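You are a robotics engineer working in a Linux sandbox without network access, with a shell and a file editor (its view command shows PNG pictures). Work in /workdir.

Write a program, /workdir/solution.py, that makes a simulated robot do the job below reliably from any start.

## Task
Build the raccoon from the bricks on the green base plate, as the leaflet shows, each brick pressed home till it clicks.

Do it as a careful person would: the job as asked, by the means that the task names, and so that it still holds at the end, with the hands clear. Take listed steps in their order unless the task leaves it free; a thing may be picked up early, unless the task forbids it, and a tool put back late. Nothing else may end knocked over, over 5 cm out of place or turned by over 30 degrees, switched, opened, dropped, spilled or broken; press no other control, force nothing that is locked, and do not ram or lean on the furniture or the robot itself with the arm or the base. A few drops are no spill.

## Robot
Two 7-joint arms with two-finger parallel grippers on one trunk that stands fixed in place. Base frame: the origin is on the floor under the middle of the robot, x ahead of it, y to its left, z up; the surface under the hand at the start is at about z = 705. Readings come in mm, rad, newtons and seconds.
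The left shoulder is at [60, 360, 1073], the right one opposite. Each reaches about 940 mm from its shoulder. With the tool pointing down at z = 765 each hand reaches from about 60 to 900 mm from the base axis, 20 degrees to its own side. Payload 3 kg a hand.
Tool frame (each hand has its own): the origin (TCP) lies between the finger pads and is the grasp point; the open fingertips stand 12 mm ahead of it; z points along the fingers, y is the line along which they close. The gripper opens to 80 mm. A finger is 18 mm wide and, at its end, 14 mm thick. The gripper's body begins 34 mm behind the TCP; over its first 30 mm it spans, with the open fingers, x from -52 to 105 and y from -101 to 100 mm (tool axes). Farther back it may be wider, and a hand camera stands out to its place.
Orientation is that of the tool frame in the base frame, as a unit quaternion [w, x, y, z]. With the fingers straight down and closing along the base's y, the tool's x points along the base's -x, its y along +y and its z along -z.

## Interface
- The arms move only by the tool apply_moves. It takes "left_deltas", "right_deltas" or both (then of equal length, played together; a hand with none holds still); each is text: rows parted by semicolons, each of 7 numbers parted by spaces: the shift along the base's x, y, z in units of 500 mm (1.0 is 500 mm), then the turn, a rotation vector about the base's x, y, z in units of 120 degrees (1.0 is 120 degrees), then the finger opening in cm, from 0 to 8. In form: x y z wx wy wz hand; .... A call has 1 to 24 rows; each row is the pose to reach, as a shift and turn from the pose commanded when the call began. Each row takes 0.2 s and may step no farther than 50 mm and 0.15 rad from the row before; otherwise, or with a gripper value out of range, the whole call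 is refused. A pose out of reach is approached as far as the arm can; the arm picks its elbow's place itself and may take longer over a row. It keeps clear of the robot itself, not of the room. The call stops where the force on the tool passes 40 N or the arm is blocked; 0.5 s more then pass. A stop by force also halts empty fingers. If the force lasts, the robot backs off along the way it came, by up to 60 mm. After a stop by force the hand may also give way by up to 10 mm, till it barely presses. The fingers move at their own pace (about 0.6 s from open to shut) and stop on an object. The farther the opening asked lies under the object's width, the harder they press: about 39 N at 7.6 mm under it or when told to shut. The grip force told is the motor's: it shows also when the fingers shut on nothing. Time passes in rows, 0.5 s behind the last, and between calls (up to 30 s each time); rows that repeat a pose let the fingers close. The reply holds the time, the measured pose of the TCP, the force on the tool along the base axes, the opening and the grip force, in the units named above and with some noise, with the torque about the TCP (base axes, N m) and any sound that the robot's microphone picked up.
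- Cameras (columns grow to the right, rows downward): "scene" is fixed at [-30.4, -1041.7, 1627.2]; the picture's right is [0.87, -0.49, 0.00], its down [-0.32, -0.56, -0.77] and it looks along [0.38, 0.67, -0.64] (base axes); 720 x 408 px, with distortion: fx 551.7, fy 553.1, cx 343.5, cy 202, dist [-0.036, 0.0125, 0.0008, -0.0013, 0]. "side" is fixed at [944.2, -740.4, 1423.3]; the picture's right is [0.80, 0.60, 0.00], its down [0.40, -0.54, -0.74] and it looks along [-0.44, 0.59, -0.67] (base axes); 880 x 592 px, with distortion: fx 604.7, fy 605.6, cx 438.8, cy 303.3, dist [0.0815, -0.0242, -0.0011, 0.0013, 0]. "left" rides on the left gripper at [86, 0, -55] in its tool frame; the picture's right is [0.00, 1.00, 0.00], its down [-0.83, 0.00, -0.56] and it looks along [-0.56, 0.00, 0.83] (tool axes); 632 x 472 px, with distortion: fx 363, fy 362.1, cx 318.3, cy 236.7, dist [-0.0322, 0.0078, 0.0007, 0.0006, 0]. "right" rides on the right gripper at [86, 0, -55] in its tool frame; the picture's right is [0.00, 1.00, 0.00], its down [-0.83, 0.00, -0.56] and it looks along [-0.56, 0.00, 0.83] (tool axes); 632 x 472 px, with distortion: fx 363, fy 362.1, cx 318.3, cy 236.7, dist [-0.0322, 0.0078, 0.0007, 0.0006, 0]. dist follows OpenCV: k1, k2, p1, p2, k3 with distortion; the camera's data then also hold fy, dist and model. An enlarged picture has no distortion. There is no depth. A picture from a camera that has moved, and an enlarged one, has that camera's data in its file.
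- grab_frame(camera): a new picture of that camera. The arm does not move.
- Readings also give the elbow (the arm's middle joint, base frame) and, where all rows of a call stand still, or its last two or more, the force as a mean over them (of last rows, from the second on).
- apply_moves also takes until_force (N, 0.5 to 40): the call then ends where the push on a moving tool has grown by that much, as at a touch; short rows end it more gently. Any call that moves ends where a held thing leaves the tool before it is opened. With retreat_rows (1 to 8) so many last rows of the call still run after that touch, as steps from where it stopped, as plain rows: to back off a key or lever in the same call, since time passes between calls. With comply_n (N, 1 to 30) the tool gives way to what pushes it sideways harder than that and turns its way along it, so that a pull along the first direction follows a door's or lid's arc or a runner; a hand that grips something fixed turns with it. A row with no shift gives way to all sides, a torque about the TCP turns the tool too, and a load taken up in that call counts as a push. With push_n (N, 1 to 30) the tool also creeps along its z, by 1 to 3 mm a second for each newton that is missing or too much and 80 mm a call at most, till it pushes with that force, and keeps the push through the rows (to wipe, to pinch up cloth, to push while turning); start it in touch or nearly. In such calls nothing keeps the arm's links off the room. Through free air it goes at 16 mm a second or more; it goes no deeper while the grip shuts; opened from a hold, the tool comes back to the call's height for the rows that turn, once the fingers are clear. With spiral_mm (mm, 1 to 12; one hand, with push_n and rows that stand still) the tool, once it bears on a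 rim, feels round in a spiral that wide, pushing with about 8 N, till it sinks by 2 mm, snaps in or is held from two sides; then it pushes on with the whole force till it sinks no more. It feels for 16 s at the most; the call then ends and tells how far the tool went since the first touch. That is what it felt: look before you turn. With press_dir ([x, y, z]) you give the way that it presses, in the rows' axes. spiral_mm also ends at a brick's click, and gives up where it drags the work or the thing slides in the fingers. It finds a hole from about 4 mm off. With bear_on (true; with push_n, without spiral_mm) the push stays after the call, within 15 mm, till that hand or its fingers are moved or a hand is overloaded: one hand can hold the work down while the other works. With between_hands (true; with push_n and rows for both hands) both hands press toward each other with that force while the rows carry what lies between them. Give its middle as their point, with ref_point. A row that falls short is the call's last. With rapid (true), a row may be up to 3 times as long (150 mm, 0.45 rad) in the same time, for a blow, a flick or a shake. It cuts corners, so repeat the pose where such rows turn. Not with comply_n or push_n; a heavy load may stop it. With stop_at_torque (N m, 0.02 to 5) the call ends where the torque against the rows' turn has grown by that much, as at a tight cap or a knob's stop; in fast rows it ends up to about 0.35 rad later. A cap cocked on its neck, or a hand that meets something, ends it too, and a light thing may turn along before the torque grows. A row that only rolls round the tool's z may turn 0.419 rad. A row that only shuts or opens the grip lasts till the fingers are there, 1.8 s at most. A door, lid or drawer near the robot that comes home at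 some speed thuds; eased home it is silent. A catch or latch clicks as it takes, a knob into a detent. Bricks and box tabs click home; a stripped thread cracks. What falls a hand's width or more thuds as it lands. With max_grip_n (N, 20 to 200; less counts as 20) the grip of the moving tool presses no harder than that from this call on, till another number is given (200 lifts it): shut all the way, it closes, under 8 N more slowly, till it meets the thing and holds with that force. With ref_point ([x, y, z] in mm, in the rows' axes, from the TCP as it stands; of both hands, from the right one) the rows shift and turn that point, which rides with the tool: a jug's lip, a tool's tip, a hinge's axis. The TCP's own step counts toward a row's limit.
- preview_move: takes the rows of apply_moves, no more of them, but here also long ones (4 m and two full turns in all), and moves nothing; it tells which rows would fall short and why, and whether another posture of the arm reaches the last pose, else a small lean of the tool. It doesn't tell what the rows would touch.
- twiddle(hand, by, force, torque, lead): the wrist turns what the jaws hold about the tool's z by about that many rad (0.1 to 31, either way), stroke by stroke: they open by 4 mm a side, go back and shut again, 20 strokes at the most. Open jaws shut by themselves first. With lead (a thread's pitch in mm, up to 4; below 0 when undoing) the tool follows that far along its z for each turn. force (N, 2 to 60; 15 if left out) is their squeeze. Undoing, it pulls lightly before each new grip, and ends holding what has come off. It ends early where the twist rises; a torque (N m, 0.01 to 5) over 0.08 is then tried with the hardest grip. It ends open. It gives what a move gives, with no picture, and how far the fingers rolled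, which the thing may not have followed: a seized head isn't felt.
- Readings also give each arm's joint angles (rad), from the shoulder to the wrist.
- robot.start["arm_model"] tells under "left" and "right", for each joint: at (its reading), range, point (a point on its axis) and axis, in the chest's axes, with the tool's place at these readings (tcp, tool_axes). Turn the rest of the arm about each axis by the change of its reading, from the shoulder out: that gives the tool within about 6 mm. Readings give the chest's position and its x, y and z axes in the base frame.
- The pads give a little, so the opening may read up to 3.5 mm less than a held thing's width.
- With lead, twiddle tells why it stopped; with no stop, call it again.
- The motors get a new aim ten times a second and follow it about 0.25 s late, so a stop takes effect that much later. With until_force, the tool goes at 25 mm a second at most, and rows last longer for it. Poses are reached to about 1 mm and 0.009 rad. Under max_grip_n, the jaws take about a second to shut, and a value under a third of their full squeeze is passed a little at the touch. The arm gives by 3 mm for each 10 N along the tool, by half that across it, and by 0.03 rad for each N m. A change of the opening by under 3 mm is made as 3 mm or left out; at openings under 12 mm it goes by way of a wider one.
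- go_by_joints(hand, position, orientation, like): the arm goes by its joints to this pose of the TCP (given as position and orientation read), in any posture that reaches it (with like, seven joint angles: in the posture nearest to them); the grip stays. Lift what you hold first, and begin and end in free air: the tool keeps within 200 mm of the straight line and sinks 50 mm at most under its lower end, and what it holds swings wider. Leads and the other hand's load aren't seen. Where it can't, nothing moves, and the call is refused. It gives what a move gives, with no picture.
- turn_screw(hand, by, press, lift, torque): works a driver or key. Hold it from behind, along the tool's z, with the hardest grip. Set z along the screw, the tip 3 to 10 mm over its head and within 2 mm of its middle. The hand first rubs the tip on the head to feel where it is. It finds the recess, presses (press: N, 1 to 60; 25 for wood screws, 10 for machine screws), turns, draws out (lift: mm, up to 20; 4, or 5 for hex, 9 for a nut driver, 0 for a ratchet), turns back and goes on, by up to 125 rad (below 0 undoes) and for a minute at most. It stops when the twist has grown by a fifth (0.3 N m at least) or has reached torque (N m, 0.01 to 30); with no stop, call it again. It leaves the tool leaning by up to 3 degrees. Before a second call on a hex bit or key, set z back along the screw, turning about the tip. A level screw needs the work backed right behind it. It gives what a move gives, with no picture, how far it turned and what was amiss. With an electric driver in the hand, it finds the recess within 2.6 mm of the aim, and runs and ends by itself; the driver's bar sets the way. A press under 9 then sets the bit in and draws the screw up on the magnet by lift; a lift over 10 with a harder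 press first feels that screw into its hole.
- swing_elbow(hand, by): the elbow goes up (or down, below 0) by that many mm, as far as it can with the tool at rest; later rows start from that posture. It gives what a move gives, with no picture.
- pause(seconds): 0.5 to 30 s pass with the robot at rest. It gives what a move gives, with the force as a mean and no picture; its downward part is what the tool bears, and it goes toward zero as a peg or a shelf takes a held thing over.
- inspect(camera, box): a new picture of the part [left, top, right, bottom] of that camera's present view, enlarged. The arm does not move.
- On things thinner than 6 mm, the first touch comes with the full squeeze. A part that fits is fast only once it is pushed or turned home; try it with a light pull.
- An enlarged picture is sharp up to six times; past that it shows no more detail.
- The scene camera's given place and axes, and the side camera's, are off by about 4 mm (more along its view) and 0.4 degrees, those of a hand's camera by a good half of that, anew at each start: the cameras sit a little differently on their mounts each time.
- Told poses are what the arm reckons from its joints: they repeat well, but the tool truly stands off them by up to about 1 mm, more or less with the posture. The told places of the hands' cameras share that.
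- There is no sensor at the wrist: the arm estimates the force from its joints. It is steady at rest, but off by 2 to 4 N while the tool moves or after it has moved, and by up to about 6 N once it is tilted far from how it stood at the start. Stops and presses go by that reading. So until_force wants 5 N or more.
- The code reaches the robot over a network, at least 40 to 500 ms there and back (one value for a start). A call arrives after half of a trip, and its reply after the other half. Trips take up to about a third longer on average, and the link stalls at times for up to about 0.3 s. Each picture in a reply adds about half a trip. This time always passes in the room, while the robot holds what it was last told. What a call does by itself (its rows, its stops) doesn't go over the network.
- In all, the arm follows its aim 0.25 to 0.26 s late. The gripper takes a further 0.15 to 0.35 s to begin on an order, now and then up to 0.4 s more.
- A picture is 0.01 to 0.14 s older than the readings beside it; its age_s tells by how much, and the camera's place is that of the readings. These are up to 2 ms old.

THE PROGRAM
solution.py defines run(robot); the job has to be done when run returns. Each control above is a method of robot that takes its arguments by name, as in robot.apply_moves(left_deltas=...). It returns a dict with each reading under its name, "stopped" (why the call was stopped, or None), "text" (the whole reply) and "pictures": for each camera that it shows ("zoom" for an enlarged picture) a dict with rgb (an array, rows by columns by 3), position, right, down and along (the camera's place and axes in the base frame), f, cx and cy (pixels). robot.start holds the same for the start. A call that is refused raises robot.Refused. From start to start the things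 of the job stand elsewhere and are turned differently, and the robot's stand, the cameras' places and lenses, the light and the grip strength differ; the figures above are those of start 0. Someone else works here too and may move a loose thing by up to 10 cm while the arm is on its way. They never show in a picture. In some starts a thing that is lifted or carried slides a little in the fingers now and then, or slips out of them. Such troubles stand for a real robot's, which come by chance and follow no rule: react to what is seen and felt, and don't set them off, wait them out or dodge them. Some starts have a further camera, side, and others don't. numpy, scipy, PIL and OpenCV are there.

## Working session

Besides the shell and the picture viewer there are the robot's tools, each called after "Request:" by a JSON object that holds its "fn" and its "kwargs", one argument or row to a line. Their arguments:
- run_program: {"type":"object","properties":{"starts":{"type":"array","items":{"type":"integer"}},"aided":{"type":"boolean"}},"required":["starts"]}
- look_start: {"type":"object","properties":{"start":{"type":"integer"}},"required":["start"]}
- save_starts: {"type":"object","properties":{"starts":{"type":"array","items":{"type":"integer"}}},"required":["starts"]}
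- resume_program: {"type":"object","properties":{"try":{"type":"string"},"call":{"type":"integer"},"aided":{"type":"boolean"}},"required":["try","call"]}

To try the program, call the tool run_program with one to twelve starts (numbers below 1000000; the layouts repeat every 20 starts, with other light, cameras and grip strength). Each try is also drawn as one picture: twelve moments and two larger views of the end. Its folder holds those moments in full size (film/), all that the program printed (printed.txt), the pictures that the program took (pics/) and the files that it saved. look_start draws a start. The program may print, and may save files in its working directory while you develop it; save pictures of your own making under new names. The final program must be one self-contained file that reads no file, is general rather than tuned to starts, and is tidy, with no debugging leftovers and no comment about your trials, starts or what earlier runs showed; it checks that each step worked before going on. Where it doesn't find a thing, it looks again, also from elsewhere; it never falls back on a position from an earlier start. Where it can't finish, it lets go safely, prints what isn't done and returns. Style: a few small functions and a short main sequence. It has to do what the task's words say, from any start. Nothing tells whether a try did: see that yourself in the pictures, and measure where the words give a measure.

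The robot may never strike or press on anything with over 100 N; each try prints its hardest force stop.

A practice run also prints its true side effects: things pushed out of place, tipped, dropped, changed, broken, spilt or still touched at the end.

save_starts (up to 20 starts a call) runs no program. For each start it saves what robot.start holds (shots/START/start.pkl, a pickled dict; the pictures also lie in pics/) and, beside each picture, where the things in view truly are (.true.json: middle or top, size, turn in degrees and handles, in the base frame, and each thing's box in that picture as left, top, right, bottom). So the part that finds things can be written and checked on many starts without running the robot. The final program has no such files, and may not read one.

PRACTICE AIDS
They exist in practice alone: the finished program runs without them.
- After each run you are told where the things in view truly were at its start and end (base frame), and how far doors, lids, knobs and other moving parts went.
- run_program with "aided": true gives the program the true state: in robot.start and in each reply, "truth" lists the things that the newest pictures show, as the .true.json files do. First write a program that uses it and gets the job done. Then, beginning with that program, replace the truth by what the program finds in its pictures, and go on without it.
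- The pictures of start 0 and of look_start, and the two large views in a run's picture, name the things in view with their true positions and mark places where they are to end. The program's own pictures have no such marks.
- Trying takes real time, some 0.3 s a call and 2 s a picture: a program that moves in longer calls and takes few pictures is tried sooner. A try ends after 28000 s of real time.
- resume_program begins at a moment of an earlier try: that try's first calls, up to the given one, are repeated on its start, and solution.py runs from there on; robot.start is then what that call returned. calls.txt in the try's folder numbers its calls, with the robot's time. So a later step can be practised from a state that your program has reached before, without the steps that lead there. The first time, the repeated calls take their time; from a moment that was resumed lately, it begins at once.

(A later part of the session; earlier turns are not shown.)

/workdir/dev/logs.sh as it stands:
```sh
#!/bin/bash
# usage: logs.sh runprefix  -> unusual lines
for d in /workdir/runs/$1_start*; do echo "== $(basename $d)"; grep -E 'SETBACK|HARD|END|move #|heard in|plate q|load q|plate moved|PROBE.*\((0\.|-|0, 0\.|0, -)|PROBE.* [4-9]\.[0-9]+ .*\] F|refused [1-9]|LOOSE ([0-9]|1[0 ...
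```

Request:
{"fn": "run_program", "kwargs": {
  "starts": [2,6,13,17],
  "aided": true
}}

```text
start 2: the program ran to its end; ended at 945 s after 681 calls; force stops 0; side effects: none; picture: runs/026_start2/film.png
truly, at the start (base frame, mm): light green base plate middle [453.0, -64.0, 710.0], turned 175.0 degrees; black two-by-three brick middle [471.0, 207.0, 723.0], turned 92.0 degrees; black two-by-three brick middle [413.0, -281.0, 723.0], turned -136.0 degrees; black two-by-two brick middle [548.0, -318.0, 723.0], turned -115.0 degrees; grey two-by-six brick middle [495.0, -286.0, 723.0], turned 89.0 degrees; white two-by-two brick middle [544.0, 143.0, 723.0], turned 86.0 degrees; white two-by-two brick middle [541.0, 317.0, 723.0], turned 87.0 degrees; grey two-by-two sloped brick middle [555.0, -255.0, 723.0], turned 63.0 degrees; grey two-by-two sloped brick middle [593.0, -404.0, 723.0], turned -113.0 degrees; black two-by-two sloped brick middle [399.0, 179.0, 723.0], turned 92.0 degrees; white two-by-four brick middle [469.0, 300.0, 723.0], turned -88.0 degrees; black two-by-six brick middle [400.0, 289.0, 723.0], turned -90.0 degrees; grey two-by-four brick middle [539.0, 231.0, 723.0], turned 91.0 degrees; black two-by-two sloped brick middle [449.0, -533.0, 717.0], turned 59.0 degrees; black two-by-two sloped brick middle [472.0, -458.0, 723.0], turned -10.0 degrees; blue stacking ring middle [685.0, -270.0, 714.0], turned -90.0 degrees
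truly, at the end (base frame, mm): light green base plate middle [459.0, -64.0, 710.0], turned 175.0 degrees; black two-by-three brick middle [475.0, -74.0, 723.0], turned 85.0 degrees; black two-by-three brick middle [411.0, -68.0, 723.0], turned -95.0 degrees; black two-by-two brick middle [507.0, -68.0, 723.0], turned -95.0 degrees; grey two-by-six brick middle [443.0, -63.0, 742.0], turned -5.0 degrees; white two-by-two brick middle [507.0, -68.0, 742.0], turned 175.0 degrees; white two-by-two brick middle [443.0, -63.0, 762.0], turned 175.0 degrees; grey two-by-two sloped brick middle [412.0, -60.0, 762.0], turned 175.0 degrees; grey two-by-two sloped brick middle [475.0, -66.0, 762.0], turned -5.0 degrees; black two-by-two sloped brick middle [462.0, 29.0, 717.0], turned 142.0 degrees; white two-by-four brick middle [444.0, -63.0, 781.0], turned -5.0 degrees; black two-by-six brick middle [521.0, -303.0, 759.0], turned 105.0 degrees; grey two-by-four brick middle [539.0, 231.0, 723.0], turned 91.0 degrees; black two-by-two sloped brick middle [507.0, -68.0, 762.0], turned 175.0 degrees; black two-by-two sloped brick middle [472.0, -458.0, 723.0], turned -10.0 degrees; wooden play tray middle [477.0, 219.0, 712.0], turned -90.0 degrees
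truly, parts that move: left birch drawer slides from 0 (shut) to 304 (open) mm: 0 at the start, 0 to 0 on the way, 0 at the end; middle birch drawer slides from 0 (shut) to 304 (open) mm: 0 at the start, 0 to 0 on the way, 0 at the end; shape sorter lid turns from 0 (shut) to 115 (open) degrees: -0 at the start, -0 to -0 on the way, -0 at the end
Setback with the grey slope brick: the brick slipped out of the fingers.
Setback with the black slope brick: the brick slipped out of the fingers.
Setback with the white 2x4 brick: the brick slipped out of the fingers.
Setback with the black 2x6 brick: the brick slipped out of the fingers.
Not done: no black 2x6 brick was found. Not built in: black 2x6, grey 2x4, black slope, black slope

start 6: the program ran to its end; ended at 815 s after 645 calls; force stops 0; side effects: none; picture: runs/026_start6/film.png
truly, at the start (base frame, mm): light green base plate middle [342.0, -138.0, 710.0], turned 175.0 degrees; black two-by-three brick middle [384.0, 168.0, 723.0], turned 102.0 degrees; black two-by-three brick middle [300.0, -366.0, 723.0], turned -106.0 degrees; black two-by-two brick middle [329.0, -522.0, 723.0], turned -58.0 degrees; grey two-by-six brick middle [459.0, -383.0, 723.0], turned 179.0 degrees; white two-by-two brick middle [469.0, 119.0, 723.0], turned 97.0 degrees; white two-by-two brick middle [433.0, 289.0, 723.0], turned 97.0 degrees; grey two-by-two sloped brick middle [442.0, -515.0, 723.0], turned -113.0 degrees; grey two-by-two sloped brick middle [469.0, -441.0, 723.0], turned -133.0 degrees; black two-by-two sloped brick middle [319.0, 129.0, 723.0], turned 102.0 degrees; white two-by-four brick middle [366.0, 260.0, 723.0], turned -78.0 degrees; black two-by-six brick middle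 [301.0, 237.0, 723.0], turned -80.0 degrees; grey two-by-four brick middle [447.0, 204.0, 723.0], turned 102.0 degrees; black two-by-two sloped brick middle [305.0, -643.0, 717.0], turned -14.0 degrees; black two-by-two sloped brick middle [411.0, -569.0, 723.0], turned -10.0 degrees; leaflet middle [694.0, -9.0, 838.0], turned -90.0 degrees
truly, at the end (base frame, mm): light green base plate middle [346.0, -142.0, 710.0], turned 174.0 degrees; black two-by-three brick middle [298.0, -145.0, 723.0], turned 84.0 degrees; black two-by-three brick middle [361.0, -152.0, 723.0], turned -96.0 degrees; black two-by-two brick middle [394.0, -148.0, 723.0], turned -96.0 degrees; grey two-by-six brick middle [331.0, -141.0, 742.0], turned -6.0 degrees; white two-by-two brick middle [394.0, -148.0, 742.0], turned -6.0 degrees; white two-by-two brick middle [331.0, -141.0, 762.0], turned -6.0 degrees; grey two-by-two sloped brick middle [299.0, -137.0, 762.0], turned 174.0 degrees; grey two-by-two sloped brick middle [362.0, -144.0, 761.0], turned -6.0 degrees; black two-by-two sloped brick middle [315.0, -138.0, 838.0], turned -6.0 degrees; white two-by-four brick middle [331.0, -140.0, 781.0], turned 174.0 degrees; black two-by-six brick middle [331.0, -140.0, 800.0], turned 174.0 degrees; grey two-by-four brick middle [331.0, -140.0, 819.0], turned 174.0 degrees; black two-by-two sloped brick middle [394.0, -148.0, 761.0], turned 174.0 degrees; black two-by-two sloped brick middle [347.0, -142.0, 838.0], turned 174.0 degrees; wooden play tray middle [388.0, 182.0, 712.0], turned -79.0 degrees
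truly, parts that move: left birch drawer slides from 0 (shut) to 304 (open) mm: 0 at the start, 0 to 0 on the way, 0 at the end; middle birch drawer slides from 0 (shut) to 304 (open) mm: 0 at the start, 0 to 0 on the way, 0 at the end
Setback with the black 2x2 brick: the brick slipped out of the fingers.
Setback with the grey slope brick: the brick slipped out of the fingers.
Setback with the black slope brick: the brick slipped out of the fingers.
Setback with the grey 2x4 brick: the brick slipped out of the fingers.
The raccoon is built.

start 13: the program ran to its end; ended at 794 s after 547 calls; force stops 0; side effects: brick raccoon on the floor; picture: runs/026_start13/film.png
truly, at the start (base frame, mm): light green base plate middle [310.0, -35.0, 710.0], turned -121.0 degrees; black two-by-three brick middle [391.0, 240.0, 723.0], turned 95.0 degrees; black two-by-three brick middle [376.0, -327.0, 723.0], turned -122.0 degrees; black two-by-two brick middle [283.0, -364.0, 723.0], turned 86.0 degrees; grey two-by-six brick middle [427.0, -206.0, 723.0], turned -148.0 degrees; white two-by-two brick middle [468.0, 181.0, 723.0], turned 90.0 degrees; white two-by-two brick middle [454.0, 354.0, 723.0], turned 90.0 degrees; grey two-by-two sloped brick middle [432.0, -485.0, 717.0], turned -130.0 degrees; grey two-by-two sloped brick middle [455.0, -314.0, 723.0], turned 101.0 degrees; black two-by-two sloped brick middle [321.0, 208.0, 723.0], turned 95.0 degrees; white two-by-four brick middle [384.0, 333.0, 723.0], turned -85.0 degrees; black two-by-six brick middle [316.0, 318.0, 723.0], turned -87.0 degrees; grey two-by-four brick middle [458.0, 268.0, 723.0], turned 95.0 degrees; black two-by-two sloped brick middle [473.0, -379.0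, 723.0], turned -148.0 degrees; black two-by-two sloped brick middle [314.0, -248.0, 723.0], turned 11.0 degrees; blue stacking ring middle [585.0, -220.0, 714.0], turned -90.0 degrees
truly, at the end (base frame, mm): light green base plate middle [313.0, -35.0, 710.0], turned -121.0 degrees; black two-by-three brick middle [298.0, -45.0, 723.0], turned 149.0 degrees; black two-by-three brick middle [331.0, 10.0, 723.0], turned -31.0 degrees; black two-by-two brick middle [288.0, -76.0, 723.0], turned 59.0 degrees; grey two-by-six brick middle [321.0, -21.0, 742.0], turned -121.0 degrees; white two-by-two brick middle [433.0, -343.0, 12.0], turned 104.0 degrees; white two-by-two brick middle [288.0, -76.0, 742.0], turned 59.0 degrees; grey two-by-two sloped brick middle [432.0, -485.0, 717.0], turned -130.0 degrees; grey two-by-two sloped brick middle [338.0, 6.0, 761.0], turned 59.0 degrees; black two-by-two sloped brick middle [321.0, 208.0, 723.0], turned 95.0 degrees; white two-by-four brick middle [384.0, 333.0, 723.0], turned -85.0 degrees; black two-by-six brick middle [316.0, 318.0, 723.0], turned -87.0 degrees; grey two-by-four brick middle [458.0, 268.0, 723.0], turned 95.0 degrees; black two-by-two sloped brick middle [473.0, -379.0, 723.0], turned -148.0 degrees; black two-by-two sloped brick middle [314.0, -248.0, 723.0], turned 11.0 degrees; wooden play tray middle [397.0, 253.0, 712.0], turned -86.0 degrees
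truly, parts that move: left birch drawer slides from 0 (shut) to 304 (open) mm: 0 at the start, 0 to 0 on the way, 0 at the end
Setback with the grey 2x6 brick: the brick slipped out of the fingers.
Setback with the white 2x2 brick: the brick slipped out of the fingers.
Not done: no white 2x2 brick was found. Not built in: white 2x2, grey slope, black slope, white 2x4, black 2x6, grey 2x4, black slope, black slope

start 17: the program ran to its end; ended at 1053 s after 782 calls; force stops 0; side effects: none; picture: runs/026_start17/film.png
truly, at the start (base frame, mm): light green base plate middle [349.0, 9.0, 710.0], turned -168.0 degrees; black two-by-three brick middle [396.0, 289.0, 723.0], turned 93.0 degrees; black two-by-three brick middle [362.0, -433.0, 723.0], turned 163.0 degrees; black two-by-two brick middle [441.0, -242.0, 723.0], turned 99.0 degrees; grey two-by-six brick middle [374.0, -280.0, 723.0], turned 97.0 degrees; white two-by-two brick middle [471.0, 227.0, 723.0], turned 87.0 degrees; white two-by-two brick middle [464.0, 401.0, 723.0], turned 88.0 degrees; grey two-by-two sloped brick middle [294.0, -437.0, 723.0], turned -61.0 degrees; grey two-by-two sloped brick middle [486.0, -291.0, 723.0], turned -144.0 degrees; black two-by-two sloped brick middle [326.0, 261.0, 723.0], turned 93.0 degrees; white two-by-four brick middle [393.0, 382.0, 723.0], turned -87.0 degrees; black two-by-six brick middle [325.0, 371.0, 723.0], turned -89.0 degrees; grey two-by-four brick middle [464.0, 315.0, 723.0], turned 92.0 degrees; black two-by-two sloped brick middle [447.0, -390.0, 723.0], turned -117.0 degrees; black two-by-two sloped brick middle [302.0, -255.0, 723.0], turned -87.0 degrees; wooden play tray middle [402.0, 302.0,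 712.0], turned -89.0 degrees
truly, at the end (base frame, mm): light green base plate middle [356.0, 13.0, 710.0], turned -169.0 degrees; black two-by-three brick middle [401.0, 30.0, 723.0], turned 101.0 degrees; black two-by-three brick middle [338.0, 18.0, 723.0], turned -79.0 degrees; black two-by-two brick middle [308.0, 4.0, 723.0], turned 11.0 degrees; grey two-by-six brick middle [371.0, 16.0, 742.0], turned 11.0 degrees; white two-by-two brick middle [371.0, 16.0, 762.0], turned 11.0 degrees; white two-by-two brick middle [308.0, 4.0, 742.0], turned -79.0 degrees; grey two-by-two sloped brick middle [340.0, 10.0, 762.0], turned -169.0 degrees; grey two-by-two sloped brick middle [403.0, 22.0, 762.0], turned 11.0 degrees; black two-by-two sloped brick middle [308.0, 4.0, 762.0], turned 11.0 degrees; white two-by-four brick middle [371.0, 16.0, 781.0], turned -169.0 degrees; black two-by-six brick middle [371.0, 16.0, 800.0], turned -169.0 degrees; grey two-by-four brick middle [371.0, 16.0, 819.0], turned 11.0 degrees; black two-by-two sloped brick middle [387.0, 19.0, 838.0], turned -169.0 degrees; black two-by-two sloped brick middle [356.0, 13.0, 839.0], turned 11.0 degrees; wooden play tray middle [386.0, -328.0, 712.0], turned -85.0 degrees
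truly, parts that move: left birch drawer slides from 0 (shut) to 304 (open) mm: 0 at the start, 0 to 0 on the way, 0 at the end
Setback with the black 2x3 brick: the brick slipped out of the fingers.
Setback with the grey 2x6 brick: the brick slipped out of the fingers.
Setback with the grey 2x6 brick: the fingers met something beside the brick.
Setback with the grey 2x6 brick: the fingers met something beside the brick.
Setback with the white 2x2 brick: the brick is not where it was seen.
Setback with the grey slope brick: the brick slipped out of the fingers.
Setback with the black 2x6 brick: the brick slipped out of the fingers.
The raccoon is built.
```

```bash
cd /workdir && ls && ls src dev runs | head -100 && wc -l src/*.py && dev/logs.sh 026 200 | head -150
```

```text
dev
pics
runs
shots
solution.py
src
start0
dev:
a.jpg
build.py
collect.py
collect2.py
debug.py
drops.py
e1.py
e2.py
e3.py
e4.py
e5.py
e6.py
go_on.py
leaf.png
leaf0.png
logs.sh
mont.py
motion0.py
mounts.pkl
seated.pkl
seated.py
side0.png
side12.png
side18.png
side6.png
src_v1
src_v2
src_v3
src_v4
summ.py
t1.py
t10.py
t11.py
t12.py
t2.py
t20.py
t21.py
t22.py
t23.py
t24.py
t3.py
t4.py
t5.py
t6.py
t7.py
t8.py
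t9.py
vt.py

runs:
002_start0
003_start0
004_start0
005_start0
006_start11
006_start13
006_start3
006_start8
007_start13
008_start10
008_start12
008_start15
008_start3
008_start8
009_start0
010_start0
011_start0
012_start0
013_start0
013_start3
014_start0
015_start0
015_start1
015_start2
015_start3
015_start4
015_start5
016_start3
017_start1
017_start10
017_start11
017_start12
017_start13
017_start14
017_start15
017_start5
017_start6
017_start7
017_start8
017_start9
018_start0
019_start0
020_start1
020_start10
020_start11
020_start12
020_start8
020_start9
  133 src/10_shapes.py
  148 src/20_vision.py
   89 src/25_recognise.py
  165 src/30_hand.py
  293 src/40_site.py
  377 src/50_build.py
 1205 total
== 026_start13
[221.3 #167] NOTE PROVOKED 3 2x6 row 0 of 6 [ 405.11 -169.35  805.31]
[224.3 #169] SETBACK the brick slipped out of the fingers
[295.0 #231] NOTE PROVOKED 4 2x2 row 7 of 9 [285.34 -77.11 812.62]
[296.4 #232]   move #232 left goal [285.34 -77.11 812.62] miss [ 0.18  0.06 -0.32 -0.05  0.31  0.16] F [-1.3 -1.1  0.5] op 0.0 {} ['heard: thud']
[297.6 #233] SETBACK the brick slipped out of the fingers
[318.8 #253] NOTE stray? 2x2 [ 168.75 -237.22  722.3 ] [('33 0.62', array([ 0.  , -0.96,  0.29])), ('33 0.62', array([-0.96, -0.  ,  0.29]))]
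[318.8 #253] NOTE stray? 2x2 [336.63   7.54 765.47] [('55 0.67', array([ 0.98, -0.14,  0.12])), ('55 0.67', array([ 0.98, -0.14,  0.12]))]
[318.8 #253] NOTE stray? 2x2 [320.18 -19.9  765.39] [('58 0.67', array([-0.55,  0.83,  0.12])), ('58 0.67', array([ 0.55, -0.83,  0.12]))]
[318.8 #253] NOTE stray? 2x2 [303.73 -47.35 765.31] [('49 0.66', array([-0.96,  0.24,  0.12])), ('49 0.66', array([ 0.96, -0.24,  0.12]))]
[318.8 #253] NOTE stray? 2x2 [287.3  -74.75 746.02] [('-3 0.54', array([-0.29,  0.95,  0.07])), ('-5 0.54', array([-0.95, -0.29,  0.07]))]
[348.7 #263] NOTE stray? 2x2 [336.63   7.54 765.47] [('48 0.65', array([-0.46,  0.88,  0.12])), ('47 0.65', array([0.88, 0.46, 0.12]))]
[348.7 #263] NOTE stray? 2x2 [320.18 -19.9  765.39] [('62 0.68', array([-0.87,  0.48,  0.12])), ('62 0.68', array([0.48, 0.87, 0.12]))]
[348.7 #263] NOTE stray? 2x2 [303.73 -47.35 765.31] [('28 0.61', array([ 0.1 , -0.99,  0.03])), ('28 0.61', array([ 0.1 , -0.99,  0.03]))]
[348.7 #263] NOTE stray? 2x2 [287.3  -74.75 746.02] [('37 0.64', array([ 0.96, -0.03, -0.29])), ('35 0.64', array([-0.02, -0.96, -0.29]))]
[375.0 #277] NOTE stray? 2x2 [644.45  12.41 722.3 ] [('7 0.57', array([-1.  ,  0.03,  0.06])), ('7 0.57', array([-1.  ,  0.03,  0.06]))]
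[375.0 #277] NOTE stray? 2x2 [336.63   7.54 765.47] [('63 0.74', array([-0.88,  0.05,  0.47])), ('63 0.74', array([-0.05, -0.88,  0.47]))]
[396.4 #281] NOTE  second 0.4 -77 0.33 up [-0.88  0.02  0.47] [335.07   2.83 760.34] moved [ 6.46  0.35  3.06 -0.68  0.01 -1.36]
[401.7 #285] NOTE  second -1.2 -61 0.38 up [-0.88  0.04  0.48] [333.04   0.55 755.34] moved [11.3   3.08  1.21  1.78 -0.48 -1.7 ]
[409.9 #290] NOTE  second 1.9 -68 0.37 up [-0.86 -0.    0.52] [338.93   2.35 770.03] moved [-3.83 -0.64  4.49  0.63 -3.03 -3.85]
[409.9 #290] NOTE stray? 2x2 [320.18 -19.9  765.39] [('59 0.69', array([-0.88, -0.13, -0.45])), ('33 0.63', array([ 0.88,  0.11, -0.45]))]
[409.9 #290] NOTE stray? 2x2 [303.73 -47.35 765.31] [('34 0.63', array([-0.1 ,  0.89, -0.45])), ('34 0.63', array([-0.89, -0.1 , -0.45]))]
[409.9 #290] NOTE stray? 2x2 [287.3  -74.75 746.02] [('25 0.62', array([-0.88,  0.05, -0.47])), ('21 0.61', array([-0.05, -0.88, -0.47]))]
[438.5 #306] NOTE stray? 2x2 [336.63   7.54 765.47] [('26 0.61', array([ 1.  ,  0.03, -0.  ])), ('26 0.61', array([ 1.  ,  0.03, -0.  ]))]
[438.5 #306] NOTE stray? 2x2 [320.18 -19.9  765.39] [('19 0.59', array([ 0.88, -0.47, -0.  ])), ('18 0.59', array([ 0.47,  0.88, -0.  ]))]
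[438.5 #306] NOTE stray? 2x2 [303.73 -47.35 765.31] [('38 0.63', array([-0.88,  0.48, -0.01])), ('37 0.63', array([ 0.48,  0.88, -0.01]))]
[438.5 #306] NOTE stray? 2x2 [287.3  -74.75 746.02] [('5 0.56', array([-0.78,  0.63,  0.  ])), ('4 0.56', array([0.63, 0.78, 0.  ]))]
[527.2 #381] NOTE stray? 2x2 [ 167.46 -440.55  722.3 ] [('12 0.58', array([0.06, 0.85, 0.53])), ('11 0.58', array([ 0.85, -0.06,  0.53]))]
[610.5 #443] NOTE stray? 2x2 [336.68   5.37 786.43] [('35 0.64', array([-0.15,  0.99,  0.03])), ('35 0.64', array([-0.99, -0.16,  0.03]))]
[610.5 #443] NOTE stray? 2x2 [320.22 -22.1  767.27] [('50 0.65', array([ 0.49, -0.86,  0.12])), ('49 0.65', array([0.86, 0.49, 0.12]))]
[610.5 #443] NOTE stray? 2x2 [303.79 -49.55 767.31] [('56 0.66', array([-0.48, -0.87,  0.12])), ('56 0.66', array([-0.67, -0.73,  0.12]))]
[610.5 #443] NOTE stray? 2x2 [287.35 -77.01 767.34] [('41 0.67', array([-0.04,  0.99,  0.12])), ('41 0.67', array([-0.04,  0.99,  0.12]))]
[634.7 #451] NOTE stray? 2x2 [336.68   5.37 786.43] [('23 0.60', array([0.24, 0.97, 0.03])), ('23 0.60', array([-0.24, -0.97,  0.03]))]
[634.7 #451] NOTE stray? 2x2 [320.22 -22.1  767.27] [('73 0.71', array([-0.17, -0.98,  0.11])), ('73 0.71', array([ 0.98, -0.17,  0.11]))]
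[634.7 #451] NOTE stray? 2x2 [303.79 -49.55 767.31] [('54 0.70', array([ 0.99, -0.12,  0.12])), ('54 0.70', array([ 0.99, -0.12,  0.12]))]
[634.7 #451] NOTE stray? 2x2 [287.35 -77.01 767.34] [('22 0.59', array([0.96, 0.27, 0.03])), ('22 0.59', array([-0.27,  0.96,  0.03]))]
[659.1 #464] NOTE stray? 2x2 [644.19   9.77 724.24] [('-25 0.48', array([1.  , 0.06, 0.04])), ('-25 0.48', array([1.  , 0.06, 0.04]))]
[659.1 #464] NOTE stray? 2x2 [336.68   5.37 786.43] [('58 0.69', array([ 0.03, -0.88, -0.47])), ('57 0.69', array([ 0.88,  0.02, -0.47]))]
[659.1 #464] NOTE stray? 2x2 [320.22 -22.1  767.27] [('41 0.65', array([-0.04,  0.89, -0.45])), ('41 0.65', array([-0.89, -0.04, -0.45]))]
[659.1 #464] NOTE stray? 2x2 [303.79 -49.55 767.31] [('12 0.58', array([-0.04,  0.88, -0.47])), ('12 0.58', array([ 0.88,  0.04, -0.47]))]
[659.1 #464] NOTE stray? 2x2 [287.35 -77.01 767.34] [('22 0.60', array([ 0.04, -0.88, -0.47])), ('3 0.56', array([ 0.88,  0.04, -0.47]))]
[696.2 #476] NOTE stray? 2x2 [336.68   5.37 786.43] [('22 0.60', array([-0.87, -0.5 , -0.01])), ('22 0.60', array([ 0.5 , -0.87, -0.01]))]
[696.2 #476] NOTE stray? 2x2 [320.22 -22.1  767.27] [('11 0.58', array([0.21, 0.98, 0.01])), ('9 0.58', array([ 0.98, -0.22,  0.01]))]
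[696.2 #476] NOTE stray? 2x2 [303.79 -49.55 767.31] [('28 0.61', array([-0.97,  0.23, -0.01])), ('28 0.61', array([-0.23, -0.97, -0.01]))]
[696.2 #476] NOTE stray? 2x2 [287.35 -77.01 767.34] [('14 0.58', array([ 0.02, -1.  , -0.01])), ('14 0.58', array([ 0.02, -1.  , -0.01]))]
[731.7 #495] NOTE stray? 2x2 [ 177.31 -447.15  724.24] [('22 0.62', array([ 0.01, -0.85, -0.53])), ('22 0.62', array([-0.85, -0.01, -0.53]))]
[782.8 #545] NOTE stray? 2x2 [ 172.07 -479.76  724.24] [('52 0.67', array([0.52, 0.86, 0.  ])), ('52 0.67', array([-0.85,  0.53,  0.  ]))]
[794.3 #547] END todo 8 calls 547 real 1067 cpu 261
== 026_start17
[154.3 #108] NOTE PROVOKED 1 2x3 row 13 of 16 [335.54 -16.87 804.08]
[157.0 #110] SETBACK the brick slipped out of the fingers
[178.5 #132] NOTE stray? 2x3 [333.51  -2.85 723.44] [('135 0.89', array([-0.01,  0.01,  1.  ])), ('135 0.89', array([ 0.01, -0.01,  1.  ]))]
[194.5 #136] NOTE  second 0.4 166 0.91 up [-0.01  0.01  1.  ] [334.73  -3.48 715.05] moved [ 0.14 -0.4   0.82  0.23 -0.01  0.06]
[213.6 #148]   move #148 left goal [396.93 290.3  725.47] miss [-0.36  0.27  5.33 -0.08 -0.03  0.32] F [ 0.  -0.1  0.2] op 30.7 {'until_force': 7} ["stopped in row 10 (left hand): the force on the too
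[213.6 #148] NOTE laid left [397.2 290.7 730.8] lean 0.01 short 5.330761357547658 drop -0 up [ 0. -0.  1.] [-0.08  0.45  0.04  2.69 -1.12  0.01 -0.49]
[315.5 #229] NOTE PROVOKED 3 2x6 row 4 of 12 [ 373.45 -147.76  808.52]
[318.3 #231] SETBACK the brick slipped out of the fingers
[357.8 #265]   move #265 left goal [ 376.83 -143.89  724.45] miss [-0.95  0.53  6.75 -0.19  0.19  0.21] F [-0.7 -0.7  0.6] op 41.8 {'until_force': 9} ["stopped in row 8 (left hand): the force on the t
[357.8 #265] SETBACK the fingers met something beside the brick
[399.0 #295]   move #295 right goal [ 357.06 -151.85  726.13] miss [ 0.08  0.14  5.17 -0.06 -0.18 -0.17] F [-1.2  0.7 -1.4] op 41.5 {'until_force': 9} ["stopped in row 8 (right hand): the force on the
[399.0 #295] SETBACK the fingers met something beside the brick
[439.5 #327]   move #327 right goal [ 414.16 -323.58  724.92] miss [ 0.14  0.08  6.68 -0.   -0.07  0.11] F [-0.8 -1.  -2. ] op 30.7 {'until_force': 7} ["stopped in row 11 (right hand): the force on th
[439.5 #327] NOTE laid right [ 414.3 -323.5  731.6] lean 0.00 short 6.679988714112483 drop 1 up [0. 0. 1.] [ 0.14  0.43  0.03  2.76  0.31 -0.05 -0.14]
[495.3 #376] SETBACK the brick is not where it was seen
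[583.0 #445]   PROBE grey slope (0, 0) [-0.2  -0.58  4.03  0.44  0.23 -0.44] F [-2.3 -2.9 14.8] held [ -1.98   0.86 -20.47]
[659.4 #495] NOTE PROVOKED 7 slope row 2 of 15 [ 366.64 -360.78  824.36]
[663.4 #497] SETBACK the brick slipped out of the fingers
[805.4 #608] NOTE PROVOKED 10 2x6 row 5 of 11 [377.39 158.01 858.08]
[807.7 #610] SETBACK the brick slipped out of the fingers
[825.3 #636] NOTE stray? 2x6 [374.7  159.18 722.34] [('284 0.88', array([ 0.01, -0.  ,  1.  ])), ('284 0.88', array([ 0.01, -0.  ,  1.  ]))]
[852.5 #640] NOTE  second 0.4 303 0.91 up [0.01 0.   1.  ] [376.12 156.   718.17] moved [-0.61 -0.08  0.69  0.08  0.19  0.22]
[883.1 #655]   move #655 right goal [ 374.28 -323.52  725.15] miss [ 0.08 -0.72  7.75  0.    0.02  0.  ] F [-0.2  0.   0.2] op 30.7 {'until_force': 7} ["stopped in row 10 (right hand): the force on th
[883.1 #655] NOTE laid right [ 375.  -323.4  732.9] lean 0.01 short 7.7517973433251655 drop 2 up [-0.  0.  1.] [ 0.15  0.4  -0.05  2.88 -0.08 -0.14 -1.38]
[1053.0 #782] END todo 0 calls 782 real 1318 cpu 97
== 026_start2
[264.3 #222] NOTE PROVOKED 5 slope row 1 of 15 [ 534.46 -231.16  807.81]
[268.3 #224] SETBACK the brick slipped out of the fingers
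[405.7 #335] NOTE PROVOKED 8 slope row 5 of 12 [458.39  41.77 827.94]
[408.1 #337] SETBACK the brick slipped out of the fingers
[444.0 #371]   load q 0.94 moved [ 0.63 -0.51 -2.81 -0.02 -1.29  0.03]
[482.7 #400] NOTE PROVOKED 9 2x4 row 2 of 12 [461.53 200.67 831.74]
[485.6 #402] SETBACK the brick slipped out of the fingers
[498.9 #423] NOTE stray? 2x4 [410.1  181.04 722.42] [('175 0.92', array([-0.  , -0.01, -1.  ])), ('175 0.92', array([ 0.  ,  0.01, -1.  ]))]
[516.2 #427] NOTE  second 0.4 184 0.89 up [ 0.   -0.01 -1.  ] [411.62 180.55 733.82] moved [-0.26  0.28 -1.74  0.23  0.33  0.1 ]
[543.5 #442]   move #442 right goal [ 545.19 -338.03  763.99] miss [-4.33 -0.21  1.57  0.18  0.03  0.03] F [ 1.7 -1.   1.9] op 31.0 {'until_force': 7} ["stopped in row 11 (right hand): the force on th
[543.5 #442] NOTE laid right [ 545.4 -337.9  768.6] lean 1.25 short 4.607676960710251 drop 2 up [-1.   -0.   -0.02] [ 0.99  0.91 -0.6   2.04 -0.69  1.1  -0.56]
[557.8 #456] NOTE stray? 2x4 [ 539.68 -348.4   722.42] [('127 0.73', array([-1.  ,  0.03,  0.  ])), ('127 0.73', array([-1.  ,  0.03,  0.  ]))]
[571.7 #460] NOTE  second 0.4 146 0.81 up [-1.    0.01  0.  ] [ 546.08 -335.03  744.32] moved [-0.49 -1.39 -0.12  0.61  0.01 -1.2 ]
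[590.6 #472]   move #472 right goal [ 522.47 -281.26  740.76] miss [-3.61  0.27  3.8  -0.24  0.4   0.16] F [0.9 0.5 0.6] op 31.7 {'until_force': 7} ["stopped in row 11 (right hand): the force on the t
[590.6 #472] NOTE laid right [ 522.2 -281.2  746. ] lean 0.78 short 5.237923846946273 drop 1 up [-0.47  0.    0.88] [ 0.71  0.65 -0.33  2.2  -0.73  0.81 -0.53]
[624.8 #504]   PROBE white 2x4 (0, 0) [ 0.17  0.75  4.21 -0.31 -0.05 -0.09] F [-4.  -2.6 13.2] held [  1.44  -0.94 -20.33]
[629.1 #509]   PROBE white 2x4 (0, 0) [ 0.31  0.79  4.07 -0.28 -0.21 -0.05] F [-0.7 -1.6 15.9] held [  1.21  -1.17 -20.25]
[633.3 #514]   PROBE white 2x4 (0.5, 0) [-0.09  0.12  3.02 -0.08  0.11 -0.01] F [-4.6 -1.9 15.4] held [  1.08  -1.07 -19.99]
[660.1 #534] NOTE PROVOKED 10 2x6 row 7 of 12 [432.78  33.3  863.05]
[662.7 #536] SETBACK the brick slipped out of the fingers
[674.5 #554] NOTE stray? 2x6 [419.17 -25.21 722.22] [('194 0.83', array([-0.01,  0.04, -1.  ])), ('194 0.83', array([-0.01,  0.04, -1.  ]))]
[693.1 #558] NOTE  second 0.4 303 0.92 up [-0.   -0.01 -1.  ] [420.79 -27.57 738.53] moved [-0.08  0.08 -1.73  2.36  0.68 -0.04]
[721.6 #574]   move #574 right goal [ 522.47 -288.13  794.16] miss [-4.55 -0.03  1.65 -0.    0.08 -0.  ] F [1.1 1.  0.3] op 30.7 {'until_force': 7} ["stopped in row 10 (right hand): the force on the t
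[721.6 #574] NOTE laid right [ 522.5 -288.   799. ] lean 1.25 short 4.835333894681639 drop -0 up [-1.   -0.   -0.02] [ 0.48  0.7   0.03  2.03 -1.    1.48 -0.35]
[730.5 #587] NOTE stray? 2x6 [ 510.36 -308.49  722.22] []
[749.1 #594] NOTE stray? 2x6 [ 516.49 -285.4   722.22] []
[766.7 #602] NOTE stray? 2x6 [ 498.11 -288.56  722.22] []
[785.4 #610] NOTE stray? 2x6 [ 533.43 -288.9   722.22] []
[805.1 #625] NOTE stray? 2x6 [754.66 -41.07 722.22] [('-136 0.37', array([0.03, 0.87, 0.5 ])), ('-139 0.37', array([-0.03, -0.87,  0.5 ]))]
[805.1 #625] NOTE stray? 2x6 [ 530.13 -304.66  722.22] []
[805.1 #625] NOTE stray? 2x6 [ 524.71 -343.85  722.22] []
[805.1 #625] NOTE stray? 2x6 [411.42 -59.6  803.69] [('49 0.63', array([0.94, 0.13, 0.31])), ('35 0.61', array([-0.94, -0.13,  0.31]))]
[805.1 #625] NOTE stray? 2x6 [443.31 -62.34 803.68] [('-12 0.53', array([-0.07,  0.96,  0.27])), ('-14 0.53', array([ 0.07, -0.96,  0.27]))]
[805.1 #625] NOTE stray? 2x6 [475.19 -65.07 803.67] [('14 0.57', array([ 0.03, -0.96,  0.27])), ('-10 0.54', array([-0.06,  0.96,  0.27]))]
[805.1 #625] NOTE stray? 2x6 [507.07 -67.82 784.46] [('-68 0.41', array([-0.21,  0.98, -0.03])), ('-72 0.41', array([ 0.2 , -0.98, -0.04]))]
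[842.6 #636] NOTE stray? 2x6 [411.42 -59.6  803.69] [('-97 0.42', array([ 0.  , -0.96, -0.28])), ('-107 0.41', array([ 0.01,  0.96, -0.28]))]
[842.6 #636] NOTE stray? 2x6 [443.31 -62.34 803.68] [('16 0.57', array([-0.01,  1.  , -0.01])), ('16 0.57', array([-0.01,  1.  , -0.01]))]
[842.6 #636] NOTE stray? 2x6 [475.19 -65.07 803.67] [('11 0.56', array([-0.52, -0.85,  0.06])), ('4 0.56', array([0.52, 0.85, 0.06]))]
[842.6 #636] NOTE stray? 2x6 [507.07 -67.82 784.46] []
[892.0 #654] NOTE stray? 2x6 [411.42 -59.6  803.69] [('-118 0.32', array([ 0.94, -0.09, -0.32])), ('-120 0.32', array([-0.94,  0.1 , -0.32]))]
[892.0 #654] NOTE stray? 2x6 [443.31 -62.34 803.68] [('1 0.55', array([-0.1 ,  0.96, -0.25])), ('0 0.55', array([ 0.1 , -0.96, -0.25]))]
[892.0 #654] NOTE stray? 2x6 [475.19 -65.07 803.67] [('68 0.64', array([ 0.01,  0.97, -0.25])), ('68 0.64', array([-0.01, -0.97, -0.25]))]
[892.0 #654] NOTE stray? 2x6 [507.07 -67.82 784.46] []
[945.0 #681] END todo 4 calls 681 real 1327 cpu 319
== 026_start6
[175.1 #135] NOTE PROVOKED 2 2x2 row 7 of 10 [ 382.98 -186.15  806.11]
[177.6 #137] SETBACK the brick slipped out of the fingers
[240.2 #195]   load q 0.91 moved [-2.31  0.15  0.05  0.25  0.19 -0.02]
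[315.0 #253] NOTE PROVOKED 5 slope row 2 of 9 [ 406.47 -324.49  814.03]
[317.5 #255] SETBACK the brick slipped out of the fingers
[330.1 #276] NOTE stray? slope [ 472.57 -356.22  723.7 ] [('136 0.89', array([ 0.65,  0.  , -0.76])), ('136 0.89', array([ 0.65,  0.  , -0.76]))]
[342.8 #280] NOTE  second 0.4 139 0.89 up [ 0.65 -0.01 -0.76] [ 480.   -357.62  727.41] moved [ 0.23  0.37 -0.19  0.64 -0.3   0.25]
[364.6 #293] NOTE laid right [ 393.2 -439.   765.8] lean 1.25 short 0.524096648468344 drop 32 up [ 0.77 -0.    0.63] [ 0.62  0.6  -0.32  2.54 -1.18  1.09 -0.1 ]
[391.9 #316]   load q 0.80 moved [-1.56 -0.43  0.29  0.02  1.16 -0.03]
[497.8 #394] NOTE PROVOKED 8 slope row 4 of 22 [ 404.08 -480.24  826.41]
[502.7 #396] SETBACK the brick slipped out of the fingers
[536.2 #423]   load q 0.94 moved [-2.19  0.15  0.01  0.09 -0.89  0.06]
[644.5 #514] NOTE PROVOKED 11 2x4 row 8 of 15 [371.66 -17.98 877.88]
[646.9 #516] SETBACK the brick slipped out of the fingers
[687.0 #547]   move #547 left goal [377.51 209.13 726.46] miss [0.13 1.09 3.84 0.08 0.05 0.  ] F [ 0.  -0.1  0. ] op 62.6 {'until_force': 7} ["stopped in row 11 (left hand): the force on the tool chan
[687.0 #547] NOTE laid left [378.6 209.  730.3] lean 0.00 short 3.8381669918961734 drop -1 up [0. 0. 1.] [ 0.42  0.43 -0.05  2.77 -0.31 -0.06 -0.88]
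[792.7 #629]   load q 0.93 moved [-2.31  0.03  0.15 -0.01 -1.5  -0.13]
[814.5 #645] END todo 0 calls 645 real 1058 cpu 47
```

```bash
cd /workdir; cat dev/build.py; cat dev/logs.sh
```

```text
import sys,glob,re
mode=sys.argv[1] if len(sys.argv)>1 else 'dev'
src='\n\n'.join(open(f).read().strip('\n')+'\n' for f in sorted(glob.glob('/workdir/src/*.py')))
if mode=='final':
    src=''.join(l for l in src.splitlines(True) if not re.match(r'\s*(DEBUG|SNAP|CHECK)\(',l))
    assert 'DEBUG' not in src and 'SNAP' not in src
else:
    src+='\n\n'+open('/workdir/dev/debug.py').read()
    if len(sys.argv)>2: src+='\n\n'+open(sys.argv[2]).read()
if len(sys.argv)>3:
    import base64; src+='\n\nBLOB = %r\n'%base64.b64encode(open(sys.argv[3],'rb').read())
open('/workdir/solution.py','w').write(src)
compile(src,'solution.py','exec'); print(mode,len(src.splitlines()),'lines; longest',max(len(l) for l in src.splitlines()))
#!/bin/bash
# usage: logs.sh runprefix  -> unusual lines
for d in /workdir/runs/$1_start*; do echo "== $(basename $d)"; grep -E 'SETBACK|HARD|END|move #|heard in|plate q|load q|plate moved|PROBE.*\((0\.|-|0, 0\.|0, -)|PROBE.* [4-9]\.[0-9]+ .*\] F|refused [1-9]|LOOSE ([0-9]|1[0-35-9]) |calibrate \w+ [0-3]|worst ([4-9]|[0-9][0-9])|NOTE' $d/log.txt | cut -c1-${2:-230}; done
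```

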